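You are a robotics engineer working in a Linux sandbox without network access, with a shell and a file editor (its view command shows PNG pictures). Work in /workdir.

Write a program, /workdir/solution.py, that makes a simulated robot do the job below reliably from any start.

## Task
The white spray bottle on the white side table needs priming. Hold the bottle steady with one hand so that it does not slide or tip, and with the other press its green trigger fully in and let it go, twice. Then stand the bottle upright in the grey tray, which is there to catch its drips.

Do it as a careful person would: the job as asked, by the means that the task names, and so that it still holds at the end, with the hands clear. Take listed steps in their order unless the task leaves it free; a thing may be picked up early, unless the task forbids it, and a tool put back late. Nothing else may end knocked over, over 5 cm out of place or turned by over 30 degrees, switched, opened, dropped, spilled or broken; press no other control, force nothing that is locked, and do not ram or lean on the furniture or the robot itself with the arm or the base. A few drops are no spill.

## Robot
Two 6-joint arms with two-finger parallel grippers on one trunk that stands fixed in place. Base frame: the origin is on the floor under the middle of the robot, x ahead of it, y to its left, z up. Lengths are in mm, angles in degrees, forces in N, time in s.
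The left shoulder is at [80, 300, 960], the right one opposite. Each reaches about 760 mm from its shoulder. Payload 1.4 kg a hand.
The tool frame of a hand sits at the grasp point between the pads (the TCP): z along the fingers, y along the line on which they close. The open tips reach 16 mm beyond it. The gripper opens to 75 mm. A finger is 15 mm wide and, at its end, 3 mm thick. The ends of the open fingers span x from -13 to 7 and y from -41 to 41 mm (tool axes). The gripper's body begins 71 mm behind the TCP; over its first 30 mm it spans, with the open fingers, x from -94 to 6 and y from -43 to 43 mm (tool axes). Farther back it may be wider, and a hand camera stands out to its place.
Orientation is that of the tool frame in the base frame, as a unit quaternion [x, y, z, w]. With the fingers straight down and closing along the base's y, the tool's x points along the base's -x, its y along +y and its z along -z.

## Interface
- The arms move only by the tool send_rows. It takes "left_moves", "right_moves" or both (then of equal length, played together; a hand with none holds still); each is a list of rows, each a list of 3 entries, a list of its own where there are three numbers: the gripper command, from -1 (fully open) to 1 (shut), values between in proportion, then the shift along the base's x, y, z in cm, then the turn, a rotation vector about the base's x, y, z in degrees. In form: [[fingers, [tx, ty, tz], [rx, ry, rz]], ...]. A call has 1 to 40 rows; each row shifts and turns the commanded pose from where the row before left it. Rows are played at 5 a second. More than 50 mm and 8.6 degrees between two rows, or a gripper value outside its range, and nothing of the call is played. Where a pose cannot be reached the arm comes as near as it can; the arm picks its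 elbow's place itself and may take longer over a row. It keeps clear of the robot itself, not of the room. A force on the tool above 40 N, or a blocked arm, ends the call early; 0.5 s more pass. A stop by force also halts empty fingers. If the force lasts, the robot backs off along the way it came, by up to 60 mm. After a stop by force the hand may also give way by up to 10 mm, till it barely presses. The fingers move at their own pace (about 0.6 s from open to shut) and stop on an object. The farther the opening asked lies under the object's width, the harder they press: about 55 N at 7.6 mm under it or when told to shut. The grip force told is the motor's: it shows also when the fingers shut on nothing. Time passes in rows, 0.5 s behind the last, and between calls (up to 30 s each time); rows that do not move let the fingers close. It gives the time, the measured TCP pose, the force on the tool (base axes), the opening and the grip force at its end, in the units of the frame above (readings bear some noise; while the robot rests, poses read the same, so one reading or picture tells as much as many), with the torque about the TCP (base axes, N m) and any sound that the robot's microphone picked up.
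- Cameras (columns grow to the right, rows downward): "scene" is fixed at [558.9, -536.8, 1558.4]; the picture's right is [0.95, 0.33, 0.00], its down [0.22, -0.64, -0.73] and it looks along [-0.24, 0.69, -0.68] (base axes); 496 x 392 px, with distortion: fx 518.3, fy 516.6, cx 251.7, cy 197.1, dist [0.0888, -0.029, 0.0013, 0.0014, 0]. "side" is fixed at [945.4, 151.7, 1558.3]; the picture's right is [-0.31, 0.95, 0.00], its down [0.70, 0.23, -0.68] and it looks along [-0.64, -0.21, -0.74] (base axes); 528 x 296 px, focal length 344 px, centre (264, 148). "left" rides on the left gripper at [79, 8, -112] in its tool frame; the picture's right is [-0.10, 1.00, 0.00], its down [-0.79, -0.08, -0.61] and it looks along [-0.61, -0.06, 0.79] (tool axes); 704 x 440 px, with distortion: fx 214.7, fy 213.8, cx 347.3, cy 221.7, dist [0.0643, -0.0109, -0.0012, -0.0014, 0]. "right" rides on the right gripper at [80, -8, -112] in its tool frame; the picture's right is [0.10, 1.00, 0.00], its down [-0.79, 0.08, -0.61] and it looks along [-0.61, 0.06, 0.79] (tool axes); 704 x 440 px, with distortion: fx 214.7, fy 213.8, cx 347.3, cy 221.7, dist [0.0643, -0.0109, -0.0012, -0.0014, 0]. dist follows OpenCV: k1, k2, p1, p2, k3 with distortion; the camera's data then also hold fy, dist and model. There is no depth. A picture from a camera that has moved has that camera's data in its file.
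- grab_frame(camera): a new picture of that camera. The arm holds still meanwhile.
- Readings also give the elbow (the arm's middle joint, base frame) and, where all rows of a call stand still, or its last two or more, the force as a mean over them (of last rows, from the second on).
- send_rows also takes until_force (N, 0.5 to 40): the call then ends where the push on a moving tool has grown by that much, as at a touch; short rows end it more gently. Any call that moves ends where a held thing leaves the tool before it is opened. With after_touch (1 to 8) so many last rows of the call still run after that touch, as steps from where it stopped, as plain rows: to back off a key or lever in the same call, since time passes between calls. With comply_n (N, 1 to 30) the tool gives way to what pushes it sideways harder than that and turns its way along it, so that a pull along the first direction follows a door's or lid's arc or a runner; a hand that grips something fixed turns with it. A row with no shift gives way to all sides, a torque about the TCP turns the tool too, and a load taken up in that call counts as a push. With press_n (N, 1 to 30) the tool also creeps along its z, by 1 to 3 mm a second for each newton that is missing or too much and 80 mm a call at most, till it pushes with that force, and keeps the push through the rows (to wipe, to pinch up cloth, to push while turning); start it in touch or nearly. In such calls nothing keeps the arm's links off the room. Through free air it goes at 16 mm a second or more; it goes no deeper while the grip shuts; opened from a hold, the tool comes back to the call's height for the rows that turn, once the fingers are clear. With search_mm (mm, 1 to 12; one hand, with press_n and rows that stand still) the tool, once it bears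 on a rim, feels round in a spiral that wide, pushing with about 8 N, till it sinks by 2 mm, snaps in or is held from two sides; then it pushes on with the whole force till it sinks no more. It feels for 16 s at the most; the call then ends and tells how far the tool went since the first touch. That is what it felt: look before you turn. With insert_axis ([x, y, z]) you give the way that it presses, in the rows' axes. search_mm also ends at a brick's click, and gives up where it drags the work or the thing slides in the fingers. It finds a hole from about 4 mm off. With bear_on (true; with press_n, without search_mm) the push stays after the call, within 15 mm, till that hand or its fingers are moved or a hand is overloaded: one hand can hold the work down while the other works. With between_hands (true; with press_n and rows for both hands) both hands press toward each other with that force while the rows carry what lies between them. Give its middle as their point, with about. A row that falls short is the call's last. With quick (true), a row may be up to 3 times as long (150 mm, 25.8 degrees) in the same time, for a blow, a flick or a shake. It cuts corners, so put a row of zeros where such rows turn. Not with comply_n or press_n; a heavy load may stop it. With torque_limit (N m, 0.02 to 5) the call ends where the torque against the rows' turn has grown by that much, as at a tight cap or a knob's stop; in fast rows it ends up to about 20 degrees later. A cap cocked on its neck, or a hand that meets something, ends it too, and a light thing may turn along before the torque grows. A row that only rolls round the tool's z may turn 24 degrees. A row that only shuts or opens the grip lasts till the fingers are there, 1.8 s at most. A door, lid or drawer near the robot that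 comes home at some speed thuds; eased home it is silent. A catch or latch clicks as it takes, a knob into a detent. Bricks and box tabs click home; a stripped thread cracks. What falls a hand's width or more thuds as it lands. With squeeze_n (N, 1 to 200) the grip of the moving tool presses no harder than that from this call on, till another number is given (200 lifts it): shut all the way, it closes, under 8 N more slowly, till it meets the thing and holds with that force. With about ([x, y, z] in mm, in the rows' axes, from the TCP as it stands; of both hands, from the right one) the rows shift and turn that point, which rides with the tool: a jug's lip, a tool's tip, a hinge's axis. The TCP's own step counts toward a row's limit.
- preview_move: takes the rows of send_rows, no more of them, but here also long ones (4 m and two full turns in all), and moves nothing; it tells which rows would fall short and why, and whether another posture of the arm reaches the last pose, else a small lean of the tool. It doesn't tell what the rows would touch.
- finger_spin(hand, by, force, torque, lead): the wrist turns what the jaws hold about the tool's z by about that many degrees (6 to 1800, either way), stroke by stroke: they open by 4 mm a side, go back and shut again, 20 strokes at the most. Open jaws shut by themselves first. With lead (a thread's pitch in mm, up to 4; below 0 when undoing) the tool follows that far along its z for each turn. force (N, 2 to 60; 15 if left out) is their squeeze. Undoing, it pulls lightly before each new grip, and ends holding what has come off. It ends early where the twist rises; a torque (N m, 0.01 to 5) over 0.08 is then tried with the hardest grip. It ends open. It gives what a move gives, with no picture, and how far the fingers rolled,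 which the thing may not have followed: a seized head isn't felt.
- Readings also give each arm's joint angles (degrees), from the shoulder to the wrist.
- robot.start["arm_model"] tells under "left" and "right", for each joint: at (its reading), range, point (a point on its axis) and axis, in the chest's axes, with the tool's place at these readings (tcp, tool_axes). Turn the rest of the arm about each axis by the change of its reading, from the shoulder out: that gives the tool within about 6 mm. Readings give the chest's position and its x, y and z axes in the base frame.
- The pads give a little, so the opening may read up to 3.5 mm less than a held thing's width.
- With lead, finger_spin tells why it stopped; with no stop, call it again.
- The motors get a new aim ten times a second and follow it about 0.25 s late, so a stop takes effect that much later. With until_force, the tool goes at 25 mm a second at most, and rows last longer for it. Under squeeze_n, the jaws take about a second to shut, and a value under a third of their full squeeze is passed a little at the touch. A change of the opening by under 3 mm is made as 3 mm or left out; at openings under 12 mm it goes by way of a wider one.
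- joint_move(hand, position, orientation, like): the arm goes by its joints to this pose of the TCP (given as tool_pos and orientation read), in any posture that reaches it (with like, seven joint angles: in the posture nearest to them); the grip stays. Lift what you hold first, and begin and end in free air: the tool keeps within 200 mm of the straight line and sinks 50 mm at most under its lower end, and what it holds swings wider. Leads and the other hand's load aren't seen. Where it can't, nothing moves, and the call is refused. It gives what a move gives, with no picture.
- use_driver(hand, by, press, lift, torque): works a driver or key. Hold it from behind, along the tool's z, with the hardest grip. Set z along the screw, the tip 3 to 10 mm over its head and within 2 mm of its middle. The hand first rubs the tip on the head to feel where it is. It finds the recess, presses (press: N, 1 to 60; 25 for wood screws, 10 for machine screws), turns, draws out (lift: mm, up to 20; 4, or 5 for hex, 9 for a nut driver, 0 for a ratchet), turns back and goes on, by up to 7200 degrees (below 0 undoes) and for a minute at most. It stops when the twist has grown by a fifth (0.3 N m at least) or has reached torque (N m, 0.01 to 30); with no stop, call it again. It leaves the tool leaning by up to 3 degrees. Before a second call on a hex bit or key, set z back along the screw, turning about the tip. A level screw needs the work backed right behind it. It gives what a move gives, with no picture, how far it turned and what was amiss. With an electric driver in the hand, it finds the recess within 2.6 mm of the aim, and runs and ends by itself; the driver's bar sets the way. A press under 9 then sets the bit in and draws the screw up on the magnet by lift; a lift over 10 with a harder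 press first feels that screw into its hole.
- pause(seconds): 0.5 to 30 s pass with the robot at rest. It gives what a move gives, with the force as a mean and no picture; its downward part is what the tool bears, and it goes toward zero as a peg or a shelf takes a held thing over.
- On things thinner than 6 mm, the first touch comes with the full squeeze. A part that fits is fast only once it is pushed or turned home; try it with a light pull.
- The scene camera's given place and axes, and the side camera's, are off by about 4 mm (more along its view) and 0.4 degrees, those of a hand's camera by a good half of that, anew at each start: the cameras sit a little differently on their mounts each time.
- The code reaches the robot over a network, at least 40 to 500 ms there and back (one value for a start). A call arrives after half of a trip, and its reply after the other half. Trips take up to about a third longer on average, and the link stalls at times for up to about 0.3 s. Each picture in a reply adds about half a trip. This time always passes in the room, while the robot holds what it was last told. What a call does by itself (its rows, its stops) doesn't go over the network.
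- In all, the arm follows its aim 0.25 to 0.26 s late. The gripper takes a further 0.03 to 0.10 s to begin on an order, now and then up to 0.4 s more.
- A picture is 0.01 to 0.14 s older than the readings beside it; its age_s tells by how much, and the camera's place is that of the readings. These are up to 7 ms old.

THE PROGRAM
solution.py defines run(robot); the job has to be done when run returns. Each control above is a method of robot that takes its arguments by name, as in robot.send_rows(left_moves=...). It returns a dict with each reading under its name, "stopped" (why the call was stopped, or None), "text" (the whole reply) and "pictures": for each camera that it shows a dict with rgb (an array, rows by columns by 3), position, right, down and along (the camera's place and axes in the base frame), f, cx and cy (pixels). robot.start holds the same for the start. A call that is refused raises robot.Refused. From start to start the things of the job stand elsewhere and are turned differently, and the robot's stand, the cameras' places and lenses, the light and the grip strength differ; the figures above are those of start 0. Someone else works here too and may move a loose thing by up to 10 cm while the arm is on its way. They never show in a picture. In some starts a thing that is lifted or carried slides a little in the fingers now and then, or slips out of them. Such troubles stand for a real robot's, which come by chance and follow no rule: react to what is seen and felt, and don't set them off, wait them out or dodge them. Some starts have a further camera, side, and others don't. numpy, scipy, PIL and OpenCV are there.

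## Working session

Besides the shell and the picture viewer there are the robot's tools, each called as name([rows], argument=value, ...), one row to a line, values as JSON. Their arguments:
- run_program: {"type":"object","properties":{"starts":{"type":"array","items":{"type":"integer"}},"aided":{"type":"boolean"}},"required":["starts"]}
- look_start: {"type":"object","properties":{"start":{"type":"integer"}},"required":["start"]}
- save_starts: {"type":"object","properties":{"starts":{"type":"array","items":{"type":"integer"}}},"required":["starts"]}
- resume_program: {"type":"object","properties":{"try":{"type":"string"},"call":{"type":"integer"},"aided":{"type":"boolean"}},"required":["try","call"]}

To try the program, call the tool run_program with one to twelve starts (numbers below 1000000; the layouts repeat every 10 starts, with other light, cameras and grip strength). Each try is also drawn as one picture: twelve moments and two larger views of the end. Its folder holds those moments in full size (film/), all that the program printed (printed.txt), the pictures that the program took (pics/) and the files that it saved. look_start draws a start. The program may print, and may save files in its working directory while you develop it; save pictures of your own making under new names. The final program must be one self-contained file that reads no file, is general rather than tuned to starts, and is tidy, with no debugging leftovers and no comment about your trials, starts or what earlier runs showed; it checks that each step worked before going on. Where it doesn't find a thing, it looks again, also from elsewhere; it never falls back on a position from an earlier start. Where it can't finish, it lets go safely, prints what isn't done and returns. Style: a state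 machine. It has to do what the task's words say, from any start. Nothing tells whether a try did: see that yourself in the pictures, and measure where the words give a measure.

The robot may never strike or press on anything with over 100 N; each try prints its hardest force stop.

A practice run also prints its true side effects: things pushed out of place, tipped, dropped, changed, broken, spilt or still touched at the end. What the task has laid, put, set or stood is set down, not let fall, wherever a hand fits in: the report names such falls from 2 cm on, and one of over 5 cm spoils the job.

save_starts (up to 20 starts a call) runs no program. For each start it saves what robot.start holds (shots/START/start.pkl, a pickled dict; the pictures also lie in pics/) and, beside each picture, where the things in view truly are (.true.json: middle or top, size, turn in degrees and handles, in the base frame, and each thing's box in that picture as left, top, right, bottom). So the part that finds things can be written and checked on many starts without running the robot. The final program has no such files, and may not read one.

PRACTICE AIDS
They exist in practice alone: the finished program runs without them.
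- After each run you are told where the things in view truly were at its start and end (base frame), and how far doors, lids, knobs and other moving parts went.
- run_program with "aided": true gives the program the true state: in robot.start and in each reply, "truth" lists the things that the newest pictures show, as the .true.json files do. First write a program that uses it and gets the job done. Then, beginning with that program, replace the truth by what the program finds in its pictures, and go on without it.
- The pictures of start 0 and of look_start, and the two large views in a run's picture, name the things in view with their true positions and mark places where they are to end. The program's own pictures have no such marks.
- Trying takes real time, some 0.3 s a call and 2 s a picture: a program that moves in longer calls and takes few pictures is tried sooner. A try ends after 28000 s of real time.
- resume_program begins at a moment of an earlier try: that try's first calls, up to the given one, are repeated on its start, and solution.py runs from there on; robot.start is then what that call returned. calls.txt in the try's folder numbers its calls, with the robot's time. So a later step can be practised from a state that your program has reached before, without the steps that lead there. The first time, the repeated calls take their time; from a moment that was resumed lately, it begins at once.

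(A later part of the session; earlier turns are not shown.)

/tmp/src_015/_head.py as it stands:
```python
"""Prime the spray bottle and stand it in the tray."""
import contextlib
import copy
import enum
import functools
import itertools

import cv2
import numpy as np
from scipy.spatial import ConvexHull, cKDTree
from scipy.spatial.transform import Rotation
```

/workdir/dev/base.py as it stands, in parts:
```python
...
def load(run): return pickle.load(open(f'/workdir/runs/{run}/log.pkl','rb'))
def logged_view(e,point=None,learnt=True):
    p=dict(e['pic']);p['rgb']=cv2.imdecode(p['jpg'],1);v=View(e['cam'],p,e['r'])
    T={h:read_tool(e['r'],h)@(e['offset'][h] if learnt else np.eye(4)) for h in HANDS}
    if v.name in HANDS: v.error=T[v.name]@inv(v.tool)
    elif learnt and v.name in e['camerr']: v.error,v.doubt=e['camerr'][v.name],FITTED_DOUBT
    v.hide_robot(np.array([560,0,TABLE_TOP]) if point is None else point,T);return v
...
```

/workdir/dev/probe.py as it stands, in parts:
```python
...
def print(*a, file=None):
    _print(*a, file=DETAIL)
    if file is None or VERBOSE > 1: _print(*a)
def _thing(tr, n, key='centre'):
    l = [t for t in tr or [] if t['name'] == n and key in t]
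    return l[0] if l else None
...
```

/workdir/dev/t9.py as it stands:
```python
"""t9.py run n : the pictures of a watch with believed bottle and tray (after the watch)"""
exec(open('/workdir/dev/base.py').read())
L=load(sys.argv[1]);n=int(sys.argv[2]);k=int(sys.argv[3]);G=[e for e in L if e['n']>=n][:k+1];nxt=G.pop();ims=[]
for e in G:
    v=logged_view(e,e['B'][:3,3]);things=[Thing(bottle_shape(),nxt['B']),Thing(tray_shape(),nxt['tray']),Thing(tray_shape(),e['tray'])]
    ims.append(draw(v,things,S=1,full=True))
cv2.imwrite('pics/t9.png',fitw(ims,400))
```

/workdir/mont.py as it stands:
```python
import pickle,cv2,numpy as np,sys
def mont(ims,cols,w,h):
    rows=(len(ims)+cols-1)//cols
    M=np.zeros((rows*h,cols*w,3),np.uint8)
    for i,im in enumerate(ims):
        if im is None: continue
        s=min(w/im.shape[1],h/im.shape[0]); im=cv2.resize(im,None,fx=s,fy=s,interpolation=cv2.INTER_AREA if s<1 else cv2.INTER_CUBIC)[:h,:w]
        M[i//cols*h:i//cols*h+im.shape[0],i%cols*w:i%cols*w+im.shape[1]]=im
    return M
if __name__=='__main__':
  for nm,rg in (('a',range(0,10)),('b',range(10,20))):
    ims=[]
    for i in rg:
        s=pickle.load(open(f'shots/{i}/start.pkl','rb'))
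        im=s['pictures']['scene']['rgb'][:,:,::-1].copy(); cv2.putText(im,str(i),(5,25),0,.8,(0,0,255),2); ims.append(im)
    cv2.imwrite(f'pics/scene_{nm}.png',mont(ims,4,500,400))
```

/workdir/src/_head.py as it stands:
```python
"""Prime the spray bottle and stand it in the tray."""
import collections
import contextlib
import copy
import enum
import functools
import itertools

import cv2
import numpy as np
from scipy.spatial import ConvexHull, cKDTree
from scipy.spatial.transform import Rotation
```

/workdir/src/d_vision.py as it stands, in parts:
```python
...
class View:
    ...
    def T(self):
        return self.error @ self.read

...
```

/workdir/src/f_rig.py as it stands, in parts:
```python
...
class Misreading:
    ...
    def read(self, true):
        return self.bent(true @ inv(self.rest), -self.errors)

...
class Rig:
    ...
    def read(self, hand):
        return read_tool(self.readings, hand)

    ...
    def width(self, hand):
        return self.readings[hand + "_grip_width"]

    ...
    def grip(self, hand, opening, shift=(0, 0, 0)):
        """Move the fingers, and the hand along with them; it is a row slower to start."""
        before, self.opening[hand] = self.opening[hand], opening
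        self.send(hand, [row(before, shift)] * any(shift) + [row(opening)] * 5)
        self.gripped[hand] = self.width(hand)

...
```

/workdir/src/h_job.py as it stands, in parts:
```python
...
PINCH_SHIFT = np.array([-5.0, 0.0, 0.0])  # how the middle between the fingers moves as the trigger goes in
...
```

```bash
cd /workdir; awk '/#104 plan/,/#267 plan/' runs/026_start48/detail.txt | cut -c1-190 | grep -v "  close\|  sight"
```

```text
#104 plan right az0/p10/w30 (array([635. , -22.5, 822.8]), 59)
   tray [635.  -22.5] 59 stamp [622. 152. 820.]
#124 226s pick B [468.3 -38.9 819.8] -11 t0.2 | r [-0.6 -0.2  1.2] [-0.2 -1.4  0.2] w32.5 f57.9
#129 230s   bring [468.4 -38.2 838. ] B [467.2 -39.6 838.4] -11 t0.2 | r [-0.6 -0.2  1.2] [-0.2 -1.4  0.2] w32.5 f58.6
#129 230s lift B [467.2 -39.6 838.4] -11 t0.2 | r [-0.6 -0.2  1.2] [-0.2 -1.4  0.2] w32.5 f58.6
#133 230s   watch tray [635.3 -24.7] 59 F[1.0, 2.0, -9.9] B [467.6 -41.7 836.8] -10 t0.2 | r [-2.1  2.1  0.3] [ 0.1 -1.3  0.2] w32.5 f58.6
#133 230s take_aim B [467.6 -41.7 836.8] -10 t0.2 | r [-2.1  2.1  0.3] [ 0.1 -1.3  0.2] w32.5 f58.6
#134 235s   bring [482.4 -33.1 861. ] B [483.  -32.7 862.4] -7 t0.1 | r [-2.1  2.1  0.3] [ 0.1 -1.3  0.2] w32.5 f57.7
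#134 235s carry B [483.  -32.7 862.4] -7 t0.1 | r [-2.1  2.1  0.3] [ 0.1 -1.3  0.2] w32.5 f57.7
#138 235s   watch tray [635.2 -25.1] 59 F[-3.7, -2.4, -8.6] B [482.5 -31.3 862.9] -7 t0.3 | r [-1.9  1.4  1.6] [-0.1 -1.2 -0.1] w32.5 f57.7
#138 235s take_aim B [482.5 -31.3 862.9] -7 t0.3 | r [-1.9  1.4  1.6] [-0.1 -1.2 -0.1] w32.5 f57.7
#139 239s   bring [484.1 -30.2 861. ] B [483.9 -32.2 861.2] -6 t0.3 | r [-1.9  1.4  1.6] [-0.1 -1.2 -0.1] w32.5 f58.0
#139 239s carry B [483.9 -32.2 861.2] -6 t0.3 | r [-1.9  1.4  1.6] [-0.1 -1.2 -0.1] w32.5 f58.0
#143 239s   watch tray [634.9 -25.1] 59 F[-7.3, -5.9, -9.0] B [483.6 -33.1 860.7] -6 t0.4 | r [-2.   0.2  3.6] [ 1.  -2.1 -0.2] w32.5 f58.0
#143 239s take_aim B [483.6 -33.1 860.7] -6 t0.4 | r [-2.   0.2  3.6] [ 1.  -2.1 -0.2] w32.5 f58.0
#144 244s   bring [499.4 -23.7 861. ] B [496.5 -25.1 857.3] -2 t0.5 | r [-2.   0.2  3.6] [ 1.  -2.1 -0.2] w32.5 f58.3
#146 245s   bring [516.1 -16.2 861. ] B [515.3 -16.5 860.4] 2 t0.2 | r [-2.   0.2  3.6] [ 1.  -2.1 -0.2] w32.5 f58.0
#148 246s   bring [531.8  -9.6 861. ] B [531.3  -9.9 860.4] 7 t0.2 | r [-2.   0.2  3.6] [ 1.  -2.1 -0.2] w32.5 f57.6
#150 248s   bring [548.8  -3.4 861. ] B [548.4  -2.2 861.9] 12 t0.1 | r [-2.   0.2  3.6] [ 1.  -2.1 -0.2] w32.1 f57.5
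#152 249s   bring [564.4   1.4 861. ] B [564.6   2.  861.4] 17 t0.1 | r [-2.   0.2  3.6] [ 1.  -2.1 -0.2] w31.9 f58.1
#154 250s   bring [578.6   4.5 861. ] B [576.3   4.4 858.9] 23 t0.4 | r [-2.   0.2  3.6] [ 1.  -2.1 -0.2] w31.9 f58.2
#156 252s   bring [591.4   6.  861. ] B [590.7   6.7 860.1] 28 t0.2 | r [-2.   0.2  3.6] [ 1.  -2.1 -0.2] w31.9 f58.3
#158 253s   bring [602.6   5.6 861. ] B [601.9   6.4 861.6] 33 t0.2 | r [-2.   0.2  3.6] [ 1.  -2.1 -0.2] w31.9 f57.8
#160 254s   bring [612.3   3.4 861. ] B [610.6   3.7 860.8] 39 t0.3 | r [-2.   0.2  3.6] [ 1.  -2.1 -0.2] w31.8 f58.5
#162 255s   bring [620.4  -0.7 861. ] B [620.3  -0.6 861. ] 44 t0.2 | r [-2.   0.2  3.6] [ 1.  -2.1 -0.2] w31.8 f57.9
#164 257s   bring [626.9  -6.8 861. ] B [624.8  -5.7 861.2] 49 t0.5 | r [-2.   0.2  3.6] [ 1.  -2.1 -0.2] w31.6 f57.4
#166 258s   bring [631.7 -14.9 861. ] B [631.4 -14.9 861.2] 54 t0.1 | r [-2.   0.2  3.6] [ 1.  -2.1 -0.2] w31.4 f57.8
#168 259s   bring [634.9 -25.  861. ] B [635.4 -23.9 862.2] 59 t0.3 | r [-2.   0.2  3.6] [ 1.  -2.1 -0.2] w31.4 f58.1
#169 259s carry B [635.4 -23.9 862.2] 59 t0.3 | r [-2.   0.2  3.6] [ 1.  -2.1 -0.2] w31.4 f58.1
#173 259s   watch tray [634.7 -25.1] 59 F[-9.7, -2.6, -8.4] B [627.8 -21.4 852.9] 57 t3.9 | r [-12.4 -15.5  14.8] [-2.3  0.7  1.5] w31.4 f58.1
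#179 268s   bring [634.7 -25.  861. ] B [637.7 -23.8 869. ] 60 t1.0 | r [-12.4 -15.5  14.8] [-2.3  0.7  1.5] w31.4 f58.3
#179 268s take_aim B [637.7 -23.8 869. ] 60 t1.0 | r [-12.4 -15.5  14.8] [-2.3  0.7  1.5] w31.4 f58.3
#183 268s   watch tray [637.1 -24.9] 60 F[-7.2, -2.0, -7.3] B [628.8 -26.2 861.5] 59 t0.9 | r [-9.4  0.   9. ] [-2.  -2.4  0.2] w31.4 f58.3
AIM: the right arm doesn't reach that far
#188 274s   watch tray [637.1 -24.9] 59 F[2.0, -0.2, -6.2] B [628.9 -26.7 860.1] 59 t1.0 | r [-10.4   0.7  11.6] [-1.3 -0.2 -0.8] w31.4 f58.0
#188 274s recover B [628.9 -26.7 860.1] 59 t1.0 | r [-10.4   0.7  11.6] [-1.3 -0.2 -0.8] w31.4 f58.0
#193 284s   bring [625.3 -28.1 861. ] B [622.7 -29.4 851.4] 59 t1.2 | r [-10.4   0.7  11.6] [-1.3 -0.2 -0.8] w31.4 f58.0
#193 284s lift B [622.7 -29.4 851.4] 59 t1.2 | r [-10.4   0.7  11.6] [-1.3 -0.2 -0.8] w31.4 f58.0
#197 284s   watch tray [638.5 -24.7] 59 F[-12.0, -3.8, -11.9] B [618.3 -30.7 851.8] 59 t0.8 | r [-10.4   0.6  12.6] [-0.7  0.8 -0.4] w31.4 f58.0
#197 284s take_aim B [618.3 -30.7 851.8] 59 t0.8 | r [-10.4   0.6  12.6] [-0.7  0.8 -0.4] w31.4 f58.0
#199 289s   bring [621.6 -30.3 861. ] B [628.6 -26.4 892.7] 59 t3.6 | r [-10.4   0.6  12.6] [-0.7  0.8 -0.4] w31.4 f58.3
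CARRY: the right arm doesn't follow
#206 293s   watch tray [636.7 -25.7] 59 F[-17.9, -5.1, -12.8] B [615.  -29.9 876.3] 60 t0.7 | r [-9.3  0.3 10.2] [ 0.4 -1.1 -0.9] w31.4 f58.2
#206 293s recover B [615.  -29.9 876.3] 60 t0.7 | r [-9.3  0.3 10.2] [ 0.4 -1.1 -0.9] w31.4 f58.2
#212 303s   bring [612.3 -29.9 861. ] B [611.3 -30.4 855.9] 60 t0.6 | r [-9.3  0.3 10.2] [ 0.4 -1.1 -0.9] w31.4 f57.6
#212 303s lift B [611.3 -30.4 855.9] 60 t0.6 | r [-9.3  0.3 10.2] [ 0.4 -1.1 -0.9] w31.4 f57.6
#216 303s   watch tray [636.8 -25.8] 59 F[6.0, 2.0, -7.5] B [614.4 -29.  857. ] 60 t0.6 | r [-10.9   1.   12.4] [-0.5 -0.2 -1.1] w31.4 f57.6
#216 303s take_aim B [614.4 -29.  857. ] 60 t0.6 | r [-10.9   1.   12.4] [-0.5 -0.2 -1.1] w31.4 f57.6
#217 307s   bring [598.4 -28.1 861. ] B [600.2 -27.4 867.6] 61 t1.2 | r [-10.9   1.   12.4] [-0.5 -0.2 -1.1] w31.4 f58.2
#218 307s   slid! B [600.2 -27.4 867.6] 61 t1.2 | r [-10.9   1.   12.4] [-0.5 -0.2 -1.1] w31.4 f58.2
#218 307s carry B [600.2 -27.4 867.6] 61 t1.2 | r [-10.9   1.   12.4] [-0.5 -0.2 -1.1] w31.4 f58.2
#222 307s   watch tray [636.3 -26.3] 60 F[3.7, 0.7, -7.6] B [598.5 -28.5 863.4] 61 t0.3 | r [-14.9   2.2  10.6] [-0.5 -1.  -1.7] w31.4 f58.2
#222 307s take_aim B [598.5 -28.5 863.4] 61 t0.3 | r [-14.9   2.2  10.6] [-0.5 -1.  -1.7] w31.4 f58.2
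#223 311s   bring [580.4 -28.9 861. ] B [579.7 -29.  861.8] 62 t0.1 | r [-14.9   2.2  10.6] [-0.5 -1.  -1.7] w31.4 f57.8
#224 311s   slid! B [579.7 -29.  861.8] 62 t0.1 | r [-14.9   2.2  10.6] [-0.5 -1.  -1.7] w31.4 f57.8
#224 311s carry B [579.7 -29.  861.8] 62 t0.1 | r [-14.9   2.2  10.6] [-0.5 -1.  -1.7] w31.4 f57.8
#228 311s   watch tray [636.2 -26.6] 59 F[8.5, 1.5, -7.3] B [585.9 -27.4 869.6] 62 t0.8 | r [-6.7  4.4  9.5] [-0.5 -0.5 -1. ] w31.4 f57.8
#228 311s take_aim B [585.9 -27.4 869.6] 62 t0.8 | r [-6.7  4.4  9.5] [-0.5 -0.5 -1. ] w31.4 f57.8
#229 316s   bring [564.6 -29.1 861. ] B [565.7 -27.8 863.6] 63 t0.3 | r [-6.7  4.4  9.5] [-0.5 -0.5 -1. ] w31.4 f58.1
#231 317s   bring [547.4 -30.9 861. ] B [548.  -31.6 860.8] 63 t0.1 | r [-6.7  4.4  9.5] [-0.5 -0.5 -1. ] w31.4 f58.1
#233 318s   bring [529.8 -33.  861. ] B [529.3 -32.9 862.3] 64 t0.2 | r [-6.7  4.4  9.5] [-0.5 -0.5 -1. ] w31.4 f58.0
#236 320s   bring [519.4 -34.5 861. ] B [520.1 -35.2 860.7] 64 t0.2 | r [-6.7  4.4  9.5] [-0.5 -0.5 -1. ] w31.4 f57.9
#237 320s carry B [520.1 -35.2 860.7] 64 t0.2 | r [-6.7  4.4  9.5] [-0.5 -0.5 -1. ] w31.4 f57.9
#241 320s   watch tray [636.7 -25.9] 59 F[3.2, 0.7, -7.7] B [520.  -31.3 862.2] 65 t0.5 | r [-4.9  2.1  8.3] [-0.3  0.1 -0.8] w31.4 f57.9
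#241 320s take_aim B [520.  -31.3 862.2] 65 t0.5 | r [-4.9  2.1  8.3] [-0.3  0.1 -0.8] w31.4 f57.9
#244 326s   bring [519.4 -34.5 847. ] B [517.8 -32.9 847.1] 65 t0.2 | r [-4.9  2.1  8.3] [-0.3  0.1 -0.8] w31.4 f58.7
#247 328s   bring [519.4 -34.5 832. ] B [517.3 -33.5 832.7] 64 t0.2 | r [-4.9  2.1  8.3] [-0.3  0.1 -0.8] w31.4 f58.3
#250 331s   bring [519.4 -34.5 817. ] B [518.  -33.9 817.5] 64 t0.1 | r [-4.9  2.1  8.3] [-0.3  0.1 -0.8] w31.4 f58.2
#257 334s   watch tray [636.3 -26.3] 59 F[1.8, 0.5, 0.4] B [516.9 -33.3 818.5] 65 t0.2 | r [-2.6  0.2  8.7] [-0.2  0.6 -0.5] w31.4 f57.9
#257 334s lower B [516.9 -33.3 818.5] 65 t0.2 | r [-2.6  0.2  8.7] [-0.2  0.6 -0.5] w31.4 f57.9
#262 348s withdraw B [516.9 -33.3 818.5] 65 t0.2
#267 353s survey B [514.1 -32.3 819.7] 64 t0.0
#267 plan right az0/p-0/w30 (array([634.5, -25.9, 823. ]), 60)
```

```bash
cd /workdir; python - <<'E'
import pickle,numpy as np
np.set_printoptions(precision=1,suppress=True,linewidth=200)
H=pickle.load(open('runs/026_start48/hops.pkl','rb'))
for h in H:
    if 156<h['n']<220: print(h['n'],h['st'],h['hand'],'c',h['c'],'want',h['want'],'q',h['q'],h['w'])
E
python dev/t9.py 026_start48 170 4; grep -h " press " runs/02[3456]*/detail.txt | wc -l; for r in runs/02[456]*; do echo -n "${r:5:3}/${r:14} $(grep -m1 -o 'plan [a-z]* az[-0-9]*/p[-0-9]*/w[0-9]* az.*/w' $r/detail.txt | cut -c6-) "; grep " press " $r/detail.txt | sed 's/.*| //' | tr '\n' ';'; echo; done
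```

```text
158 carry right c [ 27.1  30.6  77.5 -18.8  -7.   -2.9] want [27.4 33.1 81.  -8.9 -6.4 -2.6] q [27.3 33.  81.2 -9.  -6.5 -2.4] 31.9
160 carry right c [ 24.8  32.7  74.1 -17.2 -14.6  -4.1] want [ 25.1  35.2  77.7  -7.5 -13.9  -3.7] q [ 25.   35.2  77.6  -7.1 -14.1  -3.6] 31.8
162 carry right c [ 22.5  34.8  70.8 -15.6 -22.3  -5.4] want [ 22.7  37.3  74.3  -5.9 -21.4  -5. ] q [ 22.7  37.4  74.   -5.5 -21.4  -5. ] 31.8
164 carry right c [ 20.2  36.7  67.6 -13.6 -29.9  -6.6] want [ 20.4  39.3  70.8  -3.9 -28.8  -6.3] q [ 20.4  39.4  70.6  -3.5 -29.1  -6. ] 31.6
166 carry right c [ 17.9  38.8  64.1 -11.  -37.5  -8.4] want [ 18.1  41.4  67.2  -1.6 -36.3  -7.9] q [ 18.   41.3  67.4  -1.8 -36.5  -7.8] 31.4
168 carry right c [ 15.6  41.   60.2  -7.5 -45.  -10.2] want [ 15.7  43.5  63.3   1.2 -43.7  -9.7] q [ 15.8  43.3  63.7   0.6 -43.7  -9.6] 31.4
174 take_aim right c [ 15.1  45.8  49.5   1.7 -47.1 -10.8] want [ 15.3  48.2  52.8   9.2 -45.6 -10.3] q [ 15.5  49.3  51.1  11.2 -45.7 -10.5] 31.4
175 take_aim right c [ 14.6  52.4  35.   11.7 -49.  -11.5] want [ 14.9  55.4  37.2  20.1 -47.3 -11.3] q [ 14.8  55.8  38.2  20.7 -47.2 -11.3] 31.4
176 take_aim right c [ 14.8  51.2  34.4  10.9 -48.7 -11.2] want [ 14.9  55.5  37.9  20.2 -47.2 -11.2] q [ 14.8  56.7  34.3  21.5 -47.5 -11.3] 31.4
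177 take_aim right c [ 14.9  49.1  37.2   9.2 -48.  -11.3] want [ 14.9  55.4  37.2  20.1 -47.3 -11.3] q [ 14.9  53.3  39.7  17.7 -47.4 -11.1] 31.4
178 take_aim right c [ 14.8  51.1  35.7  10.6 -48.3 -11.6] want [ 14.9  54.3  38.6  18.7 -47.4 -11.1] q [ 14.9  54.2  37.7  18.8 -47.4 -11.2] 31.4
179 take_aim right c [ 14.9  52.4  34.6  12.4 -48.3 -11.6] want [ 14.9  55.4  37.2  20.1 -47.3 -11.3] q [ 14.9  55.   36.6  20.1 -47.4 -11.4] 31.4
189 lift right c [ 14.9  52.1  34.3  14.5 -49.  -10.7] want [ 14.9  55.3  36.3  20.3 -47.3 -11.4] q [ 14.9  54.7  38.   20.7 -47.7 -10.9] 31.4
190 lift right c [ 14.9  54.5  29.3  18.1 -48.5 -11.4] want [ 14.9  56.8  32.6  23.6 -47.3 -11.5] q [ 14.9  59.   29.6  27.9 -47.5 -11.4] 31.4
191 lift right c [ 14.9  52.4  31.   15.5 -48.4 -11.3] want [ 14.9  58.   30.9  25.9 -47.5 -11.5] q [ 14.9  55.7  31.7  23.7 -47.6 -11.5] 31.4
192 lift right c [ 14.9  54.5  31.9  16.1 -47.9 -11.6] want [ 14.9  56.8  32.6  23.6 -47.3 -11.5] q [ 14.9  56.8  34.2  23.7 -46.8 -11.6] 31.4
193 lift right c [ 14.9  53.8  29.5  15.5 -48.8 -11.3] want [ 14.9  56.8  32.6  23.6 -47.3 -11.5] q [ 14.8  58.   31.9  24.3 -47.3 -11.5] 31.4
198 carry right c [ 14.9  55.2  26.   17.6 -48.3 -11.9] want [ 14.9  58.6  28.9  26.  -47.1 -11.6] q [ 14.8  59.4  29.3  25.9 -47.1 -11.7] 31.4
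199 carry right c [ 14.9  53.1  25.4  17.6 -48.8 -11.6] want [ 14.9  58.6  28.9  26.  -47.1 -11.6] q [ 14.9  55.5  29.6  24.6 -47.3 -11.2] 31.4
200 carry right c [ 15.2  48.7  34.7  13.5 -49.1 -12.2] want [ 15.1  52.2  38.3  21.2 -47.5 -11.5] q [ 15.1  51.4  38.4  19.9 -47.7 -11.6] 31.4
201 carry right c [ 15.5  47.3  40.6  12.7 -49.  -12.3] want [ 15.3  50.3  44.3  19.  -47.7 -11.9] q [ 15.2  46.7  43.3  17.7 -47.7 -12.1] 31.4
207 lift right c [ 15.3  46.5  41.8  12.8 -49.4 -11.7] want [ 15.2  48.7  45.   18.7 -48.  -11.8] q [ 15.2  48.7  44.7  19.7 -48.2 -11.8] 31.4
208 lift right c [ 15.2  45.7  43.   13.  -49.8 -11.1] want [ 15.2  48.7  45.   18.7 -48.  -11.8] q [ 15.1  48.6  45.1  20.5 -48.4 -11.5] 31.4
209 lift right c [ 15.1  44.5  45.9  10.3 -49.9 -10.8] want [ 15.1  48.3  47.3  18.  -48.2 -11.6] q [ 15.1  47.5  48.7  17.5 -48.5 -11.1] 31.4
210 lift right c [ 15.2  46.5  47.    7.9 -49.5 -11.6] want [ 15.1  48.1  49.2  15.5 -48.1 -11.6] q [ 15.1  49.   48.6  16.4 -48.2 -11.7] 31.4
211 lift right c [ 15.2  44.1  48.3   6.7 -49.5 -10.8] want [ 15.1  48.1  49.2  15.5 -48.1 -11.6] q [ 15.2  48.2  50.8  14.3 -48.1 -11. ] 31.4
212 lift right c [ 15.1  44.7  46.1   8.3 -49.6 -11.9] want [ 15.1  48.1  49.2  15.5 -48.1 -11.6] q [ 15.2  48.8  48.7  16.  -48.2 -11.7] 31.4
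217 carry right c [ 15.8  38.1  56.6   3.2 -50.5 -11.6] want [ 15.6  43.1  58.2  11.6 -48.6 -11.7] q [ 15.6  41.9  59.4  10.5 -48.8 -11.8] 31.4
68
024/20 right az0/p30/w23 az-110/p-0/w l [ 3.4 -7.   0.7] [ 0.2  0.4 -1.5] w46.2 f45.5;l [ 0.5 -6.2  3.9] [ 1.2 -0.  -1.5] w49.1 f54.6;
024/21 right az0/p30/w56 az-95/p-0/w l [ 0.7 -6.5  2.6] [ 1.5 -0.1 -1.2] w50.5 f53.0;l [ 4.  -8.2  3. ] [ 1.1  0.5 -5.7] w47.4 f51.7;
024/22 right az0/p20/w23 az-95/p-8/w l [ 4. -6.  3.] [ 0.8 -0.1 -2.2] w48.5 f50.6;l [ 2.3 -7.6 -0.4] [ 0.6  0.6 -2.3] w49.1 f50.6;
024/23 right az180/p38/w23 az110/p-0/w l [0.8 6.7 3.3] [-0.2  0.3  1.6] w47.4 f51.8;l [2.7 6.1 1.9] [-1.   0.5  1.9] w46.6 f48.5;
024/24 left az0/p30/w56 az95/p-0/w r [7.2 9.  1.5] [-0.6  0.8  3.8] w47.5 f52.3;r [2.  7.  2.4] [-1.5 -0.   1.8] w50.5 f54.0;
024/25 right az180/p38/w23 az110/p-0/w l [2.6 6.5 3.1] [-0.8  0.6  1.8] w47.6 f50.6;l [1.8 7.1 2.1] [-1.2  0.3  1.3] w47.5 f52.7;
024/26 right az180/p38/w23 az110/p-0/w l [3.7 6.5 2.1] [0.1 0.8 1.8] w47.4 f54.3;l [2.8 6.4 2. ] [-0.3  0.3  1.6] w48.3 f57.9;
024/27 left az0/p20/w56 az120/p8/w r [ 0.5 10.   4.1] [-1.6  0.5  2. ] w47.7 f57.7;r [1.5 8.5 4.5] [-3.4 -0.4  2.3] w46.8 f55.1;
024/28 left az0/p30/w56 az95/p-0/w r [0.2 5.4 2.5] [-0.4  0.1  0.9] w51.0 f58.1;r [2.3 6.8 2.7] [-0.5  0.1  2.3] w50.4 f57.9;
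024/29 right az180/p38/w23 az110/p-0/w l [1.2 7.3 2.3] [-0.7  0.6  1.2] w48.4 f57.0;l [ 2.   4.8 -2.7] [-1.3  0.1  0.6] w46.5 f48.6;
025/30 right az0/p30/w23 az-110/p-0/w l [ 3.8 -6.4  2.9] [ 0.4  0.2 -1.8] w47.0 f50.0;l [ 2.4 -6.8  4.2] [ 1.   0.6 -2.1] w48.1 f55.3;
025/31 right az0/p30/w56 az-110/p-0/w l [-1.2 -7.2  2.3] [ 1.   0.1 -1.5] w46.7 f45.6;l [ 1.  -6.  -0.2] [ 0.6 -0.4 -0.7] w44.9 f52.0;
025/32 right az0/p20/w23 az-95/p-8/w l [ 3.6 -6.3  1.6] [ 0.6  0.6 -2.3] w48.8 f50.9;l [ 4.8 -6.9  1.3] [ 0.6  0.4 -1.9] w47.7 f50.5;
025/33 right az180/p38/w23 az110/p-0/w l [1.  5.7 2.9] [ 0.  -0.   1.6] w48.4 f55.8;l [3.2 6.4 2.4] [-0.6  0.5  1.2] w47.6 f53.3;
025/34 left az0/p30/w56 az95/p-0/w r [0.1 5.8 2.2] [-1.6  0.3  1.3] w50.8 f53.9;r [1.5 6.4 3.7] [-2.3  0.4  1.6] w50.5 f53.7;
025/35 right az180/p38/w23 az110/p-0/w l [1.3 6.5 1.6] [-1.   0.4  2. ] w48.2 f52.8;l [2.  6.2 3.1] [-0.8  0.4  2. ] w48.2 f52.7;
025/36 right az180/p38/w23 az110/p-0/w l [3.8 7.  1.8] [-0.4  0.8  2.1] w47.5 f55.5;l [2.3 6.9 2.3] [-0.6  0.4  1.6] w48.2 f58.0;
025/37 right az0/p30/w56 az-90/p-4/w l [ 1.4 -6.8  2. ] [ 0.9  0.6 -3.2] w48.3 f60.1;l [ 8.  -7.7 -1.1] [ 0.1  0.2 -4.2] w42.2 f32.9;
025/38 left az0/p30/w56 az95/p-0/w r [0.9 5.8 2.5] [-0.5 -0.4  0.8] w50.7 f58.2;r [2.5 6.7 2.3] [-0.9  0.3  1.4] w50.4 f57.8;
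025/39 right az180/p38/w23 az110/p-0/w l [2.6 7.5 1.7] [-0.9  0.5  1.6] w47.3 f53.1;l [ 1.1  5.  -2.1] [-1.   0.2  1.1] w46.4 f49.0;
026/40 right az0/p30/w23 az-110/p-0/w l [ 0.1 -5.2  2.6] [ 0.8 -0.4 -0.8] w50.8 f55.2;l [ 1.5 -5.8  2.6] [ 1.2  0.1 -0.4] w50.5 f55.5;
026/41 right az0/p30/w56 az-110/p-0/w l [ 1.7 -6.8  1.4] [ 0.1  0.5 -1.8] w47.6 f50.4;l [ 2.7 -4.4 -0.2] [ 0.3  0.1 -1.9] w46.9 f46.6;
026/42 right az0/p20/w23 az-95/p-8/w l [ 6.4 -9.6  2.7] [ 1.1  0.6 -3.4] w40.3 f20.0;l [  5.  -11.1   0.6] [ 1.3  0.8 -3.2] w40.3 f25.3;
026/43 right az180/p38/w23 az110/p-0/w l [2.6 6.1 1.3] [-0.7  0.7  1.6] w47.2 f51.6;l [3.5 6.3 1.6] [-0.6  1.   1.7] w47.5 f52.9;
026/44 left az0/p30/w56 az95/p-0/w r [-0.2  6.7  1.3] [-0.6  0.1  1. ] w50.7 f53.9;r [5.  8.4 2.7] [-1.8  0.8  4.5] w48.3 f54.3;
026/45 right az180/p38/w23 az110/p-0/w l [1.9 6.  3.7] [-0.4  0.2  1.8] w48.6 f53.2;l [2.1 6.2 3.8] [-0.6  0.3  1.7] w48.9 f53.2;
026/46 right az180/p38/w23 az110/p-0/w l [0.8 6.3 1.7] [-0.5  0.1  1.7] w47.6 f54.7;l [2.6 6.3 1.9] [-0.8  0.4  1.4] w47.2 f56.0;
026/47 left az0/p30/w56 az105/p8/w r [3.9 7.1 1.4] [0.  0.5 1.3] w47.9 f58.8;r [0.4 5.4 5. ] [-1.7  0.3  1. ] w49.5 f60.1;
026/48 left az0/p30/w56 az95/p-0/w r [0.2 6.  0.8] [-1.2 -0.1  1.2] w50.5 f58.0;r [0.5 6.5 1.3] [-1.1 -0.1  2. ] w50.5 f57.8;
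026/49 right az180/p38/w23 az110/p-0/w l [1.4 6.7 0.7] [-0.8  0.3  1.7] w47.5 f54.1;l [ 3.   5.1 -2. ] [-1.2  0.3  0.7] w46.4 f48.2;
```

View /workdir/pics/t9.png

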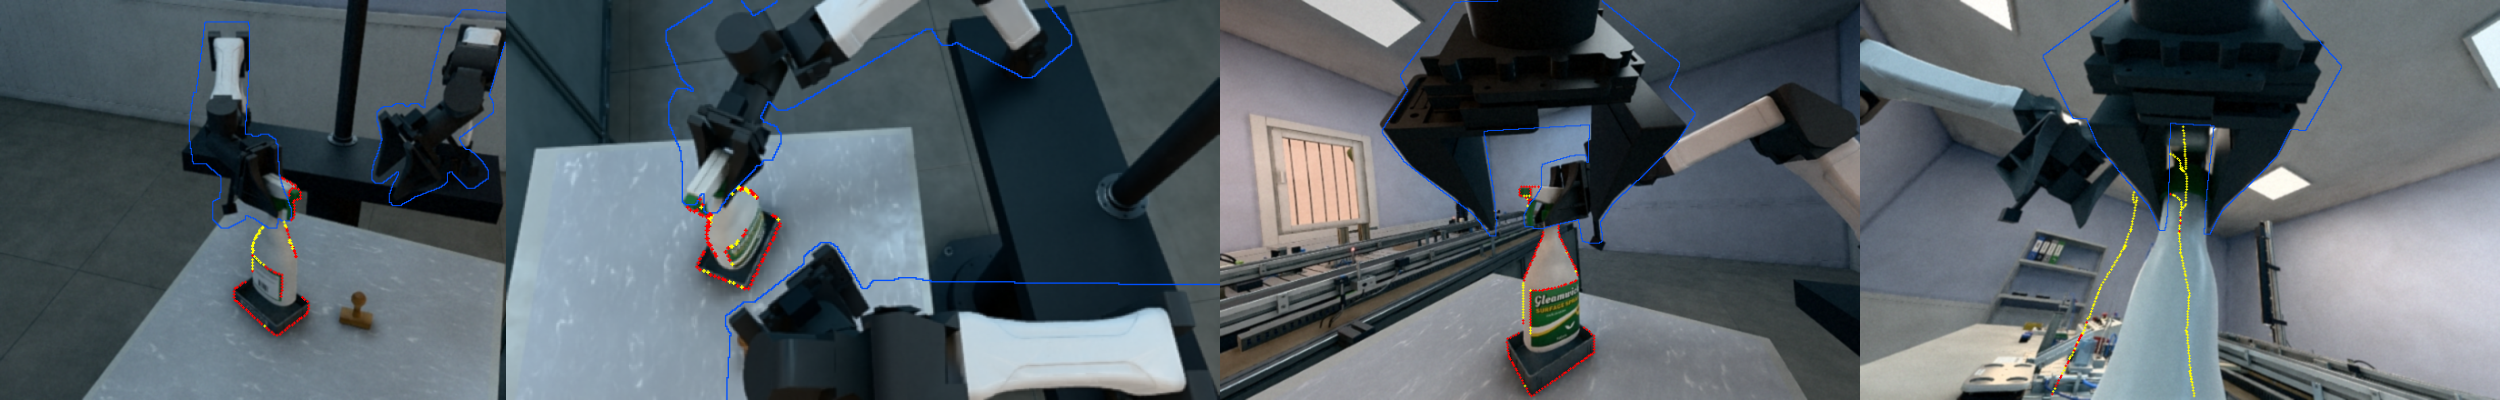

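```bash
cd /workdir; cat > dev/t10.py <<'E'
"""t10.py run n1 n2 ... : zoomed pictures of these calls with the believed bottle"""
exec(open('/workdir/dev/base.py').read())
L=load(sys.argv[1]);ims=[]
for n in map(int,sys.argv[2:]):
    e=[x for x in L if x['n']==n][0];v=logged_view(e,e['B'][:3,3]);u,w=v.tcp_pixel
    im=v.image[w-110:w+60,u-100:u+100,::-1];im=(255*(im/255)**0.6).astype(np.uint8)
    im=cv2.resize(im,None,fx=3,fy=3,interpolation=cv2.INTER_CUBIC)
    ims.append(im[::-1,::-1]);print(n,e['state'],[ (k,x) for k,x in e['r'].items() if 'sound' in k or 'heard' in k])
cv2.imwrite('pics/t10.png',np.hstack(ims))
print(e['r'].keys())
E
python dev/t10.py 026_start42 40 42 45 98; sed -n 38,50p runs/026_start42/calls.txt | cut -c1-250
```

```text
40 reach_trigger []
42 press [('heard', 'click')]
45 let_go []
98 press [('heard', 'click')]
dict_keys(['stopped', 'time', 'left_tool_pos', 'left_orientation', 'left_wrist_force', 'left_mean force', 'left_moment', 'left_grip_width', 'left_finger_force', 'left_joint angles', 'left_elbow', 'right_tool_pos', 'right_orientation', 'right_wrist_force', 'right_mean force', 'right_moment', 'right_grip_width', 'right_finger_force', 'right_joint angles', 'right_elbow', "left joints allow a turn about the tool's z of", 'chest position', 'chest axes', 'heard'])
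38 73.0 s send_rows
39 74.2 s send_rows
40 74.5 s grab_frame
41 77.5 s send_rows
42 77.9 s grab_frame
43 80.8 s send_rows
44 81.8 s send_rows
45 82.2 s grab_frame
46 83.2 s grab_frame
47 86.0 s send_rows
48 88.4 s pause
49 90.4 s send_rows
50 92.2 s send_rows
```

View /workdir/pics/t10.png

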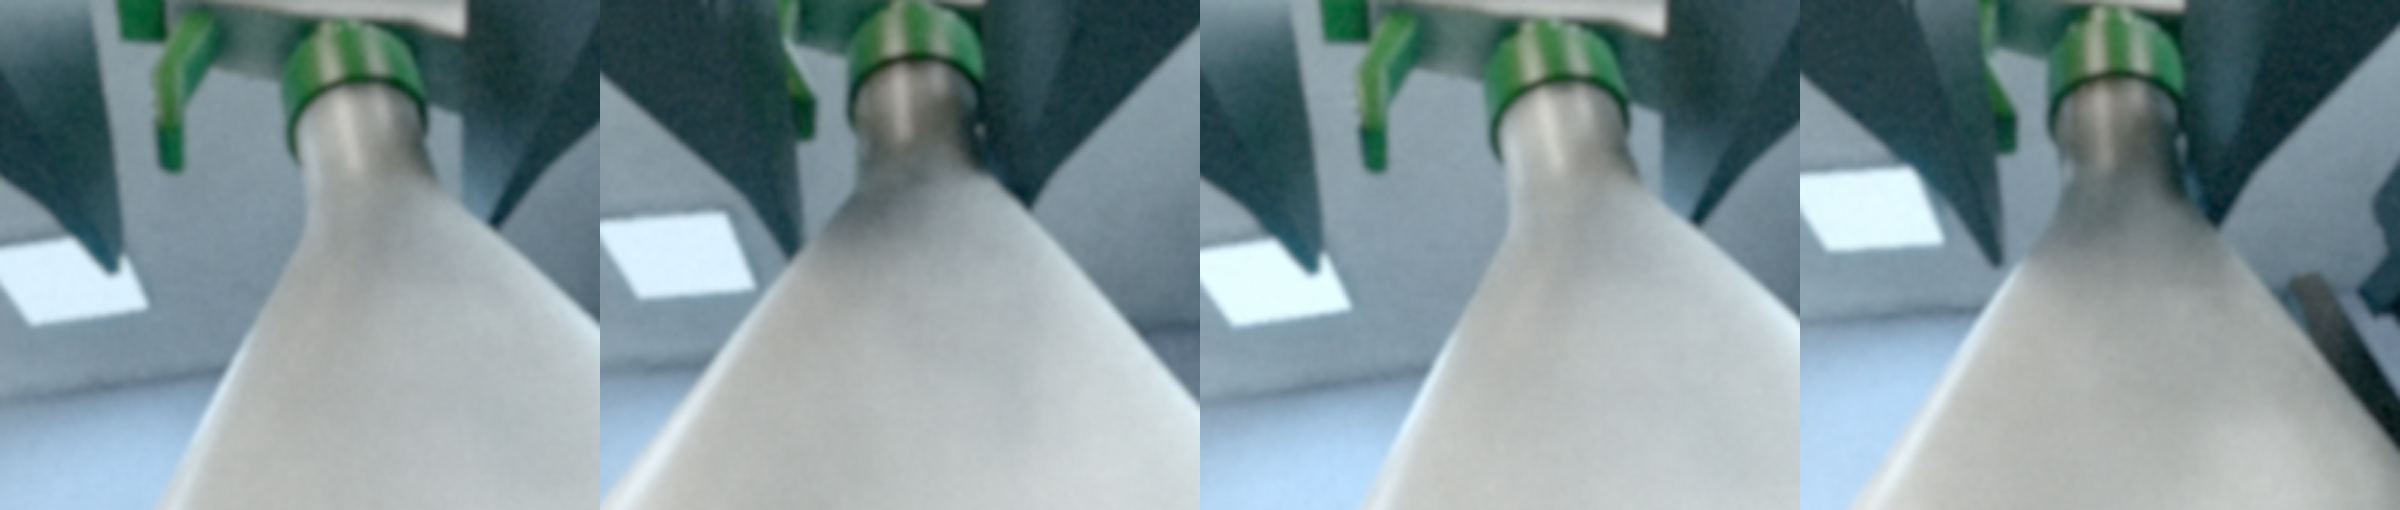

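```bash
cd /workdir; python - <<'E'
import pickle,glob,collections
C=collections.Counter()
for f in sorted(glob.glob('runs/*/log.pkl')):
    try: L=pickle.load(open(f,'rb'))
    except Exception as e: print(f,e);continue
    if not isinstance(L,list) or not L or not isinstance(L[0],dict) or 'r' not in L[0]: continue
    seen=set()
    for e in L:
        r=e['r']
        if r['time'] in seen: continue
        seen.add(r['time'])
        t=[t['now'] for t in e.get('truth') or [] if t['name']=='spray bottle trigger' and 'now' in t]
        if r.get('heard') or e.get('state')=='press':
            C[e.get('state'),r.get('heard'),round(t[0]) if t else None]+=1
for k,v in sorted(C.items(),key=str): print(k,v)
E
grep -rhi "heard\|sound" runs/*/printed.txt | cut -c1-200 | sort | uniq -c | sort -rn | head -20
```

```text
('press', 'click', 0) 8
('press', 'click', 19) 1
('press', 'click', 20) 71
('press', 'click', None) 20
('x', 'thud', 0) 1
```

```bash
cd /workdir; cat dev/resume.py; cat dev/x20.py | head -40
```

```text
"""usage: resume.py TRY CALL experiment.py : builds solution.py = src + restored job + experiment"""
import sys,pickle,glob,numpy as np
tr,call,exp=sys.argv[1],int(sys.argv[2]),sys.argv[3]
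L=pickle.load(open(f'/workdir/runs/{tr}/log.pkl','rb'))
e=[x for x in L if x['n']>call][0] if len(sys.argv)>4 else [x for x in L if x['n']<=call][-1]
cams={x['cam']:list(x['pic']['position']) for x in L if x['cam'] in('scene','side')}
def A(x): return 'None' if x is None else f'np.array({np.asarray(x).tolist()})'
parts=[open(f).read().strip('\n') for f in ['src/_head.py']+sorted(glob.glob('src/[a-z]_*.py'))]
s='\n\n\n'.join(parts)+'\nVERBOSE=2\n'+open('dev/probe.py').read()
s+=f'''
def restored(robot):
    spy=_Spy(robot); spy.start=dict(robot.start,pictures={{k:dict(position=v) for k,v in {cams}.items()}})
    J=spy.job=Job(spy); J._st='x'
    J.bottle=Thing(bottle_shape(),{A(e['B'])}); J.tray=Thing(tray_shape(),{A(e['tray'])})
    for h,O in {{'left':{A(e['offset']['left'])},'right':{A(e['offset']['right'])}}}.items(): J.rig.misreading[h].learn(J.rig.read(h),J.rig.read(h)@O)
    J.rig.camera_error={{{','.join(repr(k)+':'+A(v) for k,v in e['camerr'].items())}}}
    J.in_hand={A(e['in_hand'])}; J.presses=2
    return J
def run(robot):
    J=restored(robot)
    try: experiment(J,J.rig)
    except Exception: print(traceback.format_exc()[-400:]); _tell(J,'end')
    pickle.dump(LOG, open('log.pkl', 'wb'))
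'''+open(exp).read()
open('/workdir/solution.py','w').write(s)
def experiment(J,rig):
    rng=np.random.default_rng(1);out=[];R=rig.robot.r
    while len(out)<900:
        h='left';T=pose(aim(rng.uniform(-110,60),rng.uniform(-8,50),rng.uniform(-8,8)),(rng.uniform(190,400),rng.uniform(-160,160),rng.uniform(870,1080)))
        if joint_room(h,T)<4: continue
        P=arm_skin(h,joints_for(h,T),75);P=P[(abs(P[:,1])<200)&(P[:,2]<1150)]
        if not len(P) or P[:,0].min()>150: continue
        A=rig.read(h)
        r=R.preview_move(left_moves=[[-1,((T[:3,3]-A[:3,3])/10).tolist(),rotvec(T[:3,:3]@A[:3,:3].T).tolist()]])
        out.append((T,r['text']))
    pickle.dump(out,open('prev.pkl','wb'))
    print(collections.Counter('body' in t for _,t in out));print(out[0][1]);print([t for _,t in out if 'body' in t][:2])
```

```bash
cd /workdir; cat > dev/x21.py <<'E'
def experiment(J,rig):
    h='left';R=rig.robot
    def tell(tag):
        r=rig.readings;t=_thing(r.get('truth'),'spray bottle trigger','now')
        print(tag,'w',rig.width(h),'f',r[h+'_finger_force'],'heard',r.get('heard'),'trig',t and t['now'],'z',r[h+'_tool_pos'],r['stopped'])
    def step(o,shift=(0,0,0)):
        try: rig.grip(h,o,shift)
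        except Setback as e: print(e)
        tell(f'to {o}')
    tell('start')
    step(62,J.bottle.T[:3,:3]@PINCH_SHIFT)
    for o in (56,52,49,46,43,46,49,52,56,49,43,62,75,43,75): step(o)
    print(rig.readings['text'])
E
python dev/resume.py 026_start42 40 dev/x21.py
```

```text
(no output)
```

resume_program(try="026_start42", call=40, aided=true)

```text
start 42: the program ran to its end; ended at 104 s after 16 calls; force stops 0; side effects: spray is still touched; picture: runs/027_start42/film.png
truly, at the start (base frame, mm): spray bottle middle [541.0, -108.0, 955.0], turned -169.0 degrees; spray bottle trigger middle [577.0, -100.0, 1045.0], turned to -0.0 degrees (shut 0.0, open 20.0); housing tray top [692.0, 35.0, 823.0], turned 34.0 degrees; rubber stamp middle [718.0, 204.0, 859.0], turned -90.0 degrees; housing tray middle [692.0, 35.0, 834.0], turned 34.0 degrees; workpiece pallet middle [632.0, 640.0, 823.0], turned -90.0 degrees
truly, at the end (base frame, mm): spray bottle middle [543.0, -108.0, 955.0], turned -169.0 degrees; spray bottle trigger middle [579.0, -102.0, 1045.0], turned to -0.0 degrees (shut 0.0, open 20.0); housing tray top [692.0, 35.0, 823.0], turned 34.0 degrees; housing tray middle [692.0, 35.0, 834.0], turned 34.0 degrees; rubber stamp middle [718.0, 204.0, 859.0], turned -90.0 degrees
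truly, parts that move: spray bottle trigger turns from 0 (shut) to 20 (open) degrees: -0 at the start, -0 to 13.4 on the way, -0 at the end
e left arm stopped (stopped in row 2 (left hand): the held thing left the tool; the commanded pose is now the measured one)
to 52 w 51.0 f 7.2 heard None trig 7.9 z [537.7, -99.1, 1010.2] stopped in row 2 (left hand): the held thing left the tool; the commanded pose is now the measured one
to 49 w 49.8 f 8.3 heard click trig 9.1 z [537.3, -99.1, 1010.3] None
the left arm stopped (stopped in row 2 (left hand): the held thing left the tool; the commanded pose is now the measured one)
to 46 w 45.8 f 10.1 heard None trig 13.4 z [535.9, -99.0, 1010.4] stopped in row 2 (left hand): the held thing left the tool; the commanded pose is now the measured one
the left arm stopped (stopped in row 1 (left hand): the held thing left the tool; the commanded pose is now the measured one)
to 43 w 43.3 f 0.1 heard None trig -0.0 z [531.5, -99.8, 1009.0] stopped in row 1 (left hand): the held thing left the tool; the commanded pose is now the measured one
to 46 w 46.3 f 0.2 heard None trig -0.0 z [531.7, -99.5, 1009.0] None
to 49 w 49.3 f 0.1 heard None trig -0.0 z [531.6, -99.7, 1009.1] None
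to 52 w 52.3 f 0.1 heard None trig -0.0 z [531.7, -99.6, 1009.1] None
to 56 w 56.3 f 0.1 heard None trig -0.0 z [531.1, -99.8, 1009.0] None
to 49 w 49.3 f 0.1 heard None trig -0.0 z [531.5, -99.8, 1009.0] None
to 43 w 43.3 f 0.1 heard None trig -0.0 z [531.6, -99.4, 1008.9] None
to 62 w 62.3 f 0.1 heard None trig -0.0 z [531.2, -99.6, 1008.8] None
to 75 w 75.0 f 0.0 heard None trig -0.0 z [531.4, -100.0, 1008.9] None
to 43 w 43.0 f 0.1 heard None trig -0.0 z [531.7, -99.5, 1008.7] None
to 75 w 75.0 f 0.0 heard None trig -0.0 z [531.4, -99.7, 1008.8] None
time: 104.3
left_tool_pos: [531.4, -99.7, 1008.8]
left_orientation: [-0.44, -0.48, 0.54, -0.534]
left_wrist_force: [-0.2, 0.4, 0.2]
left_mean force: [-1.14, 0.27, -0.23]
left_moment: [0.01, 0.0, -0.01]
left_grip_width: 75.0
left_finger_force: 0.0
left_joint angles: [26.1, 51.8, 0.0, 80.2, -59.9, 29.5, 18.6]
left_elbow: [263.9, 200.0, 1122.8]
right_tool_pos: [545.8, -106.0, 1094.9]
right_orientation: [-0.088, 0.791, 0.043, 0.604]
right_wrist_force: [0.2, 0.2, 1.5]
right_mean force: [0.42, 0.14, 0.12]
right_moment: [-0.05, 0.11, -0.02]
right_grip_width: 23.9
right_finger_force: 51.4
right_joint angles: [26.5, 7.9, 0.0, 100.3, -2.2, 105.4, 2.1]
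right_elbow: [110.0, -275.0, 1220.8]
left joints allow a turn about the tool's z of: [130.0, -90.0]
chest position: [0.1, -0.0, 960.0]
chest axes: [[1.0, 0.0, 0.0], [0.0, 1.0, 0.0], [0.0, 0.0, 1.0]]
```

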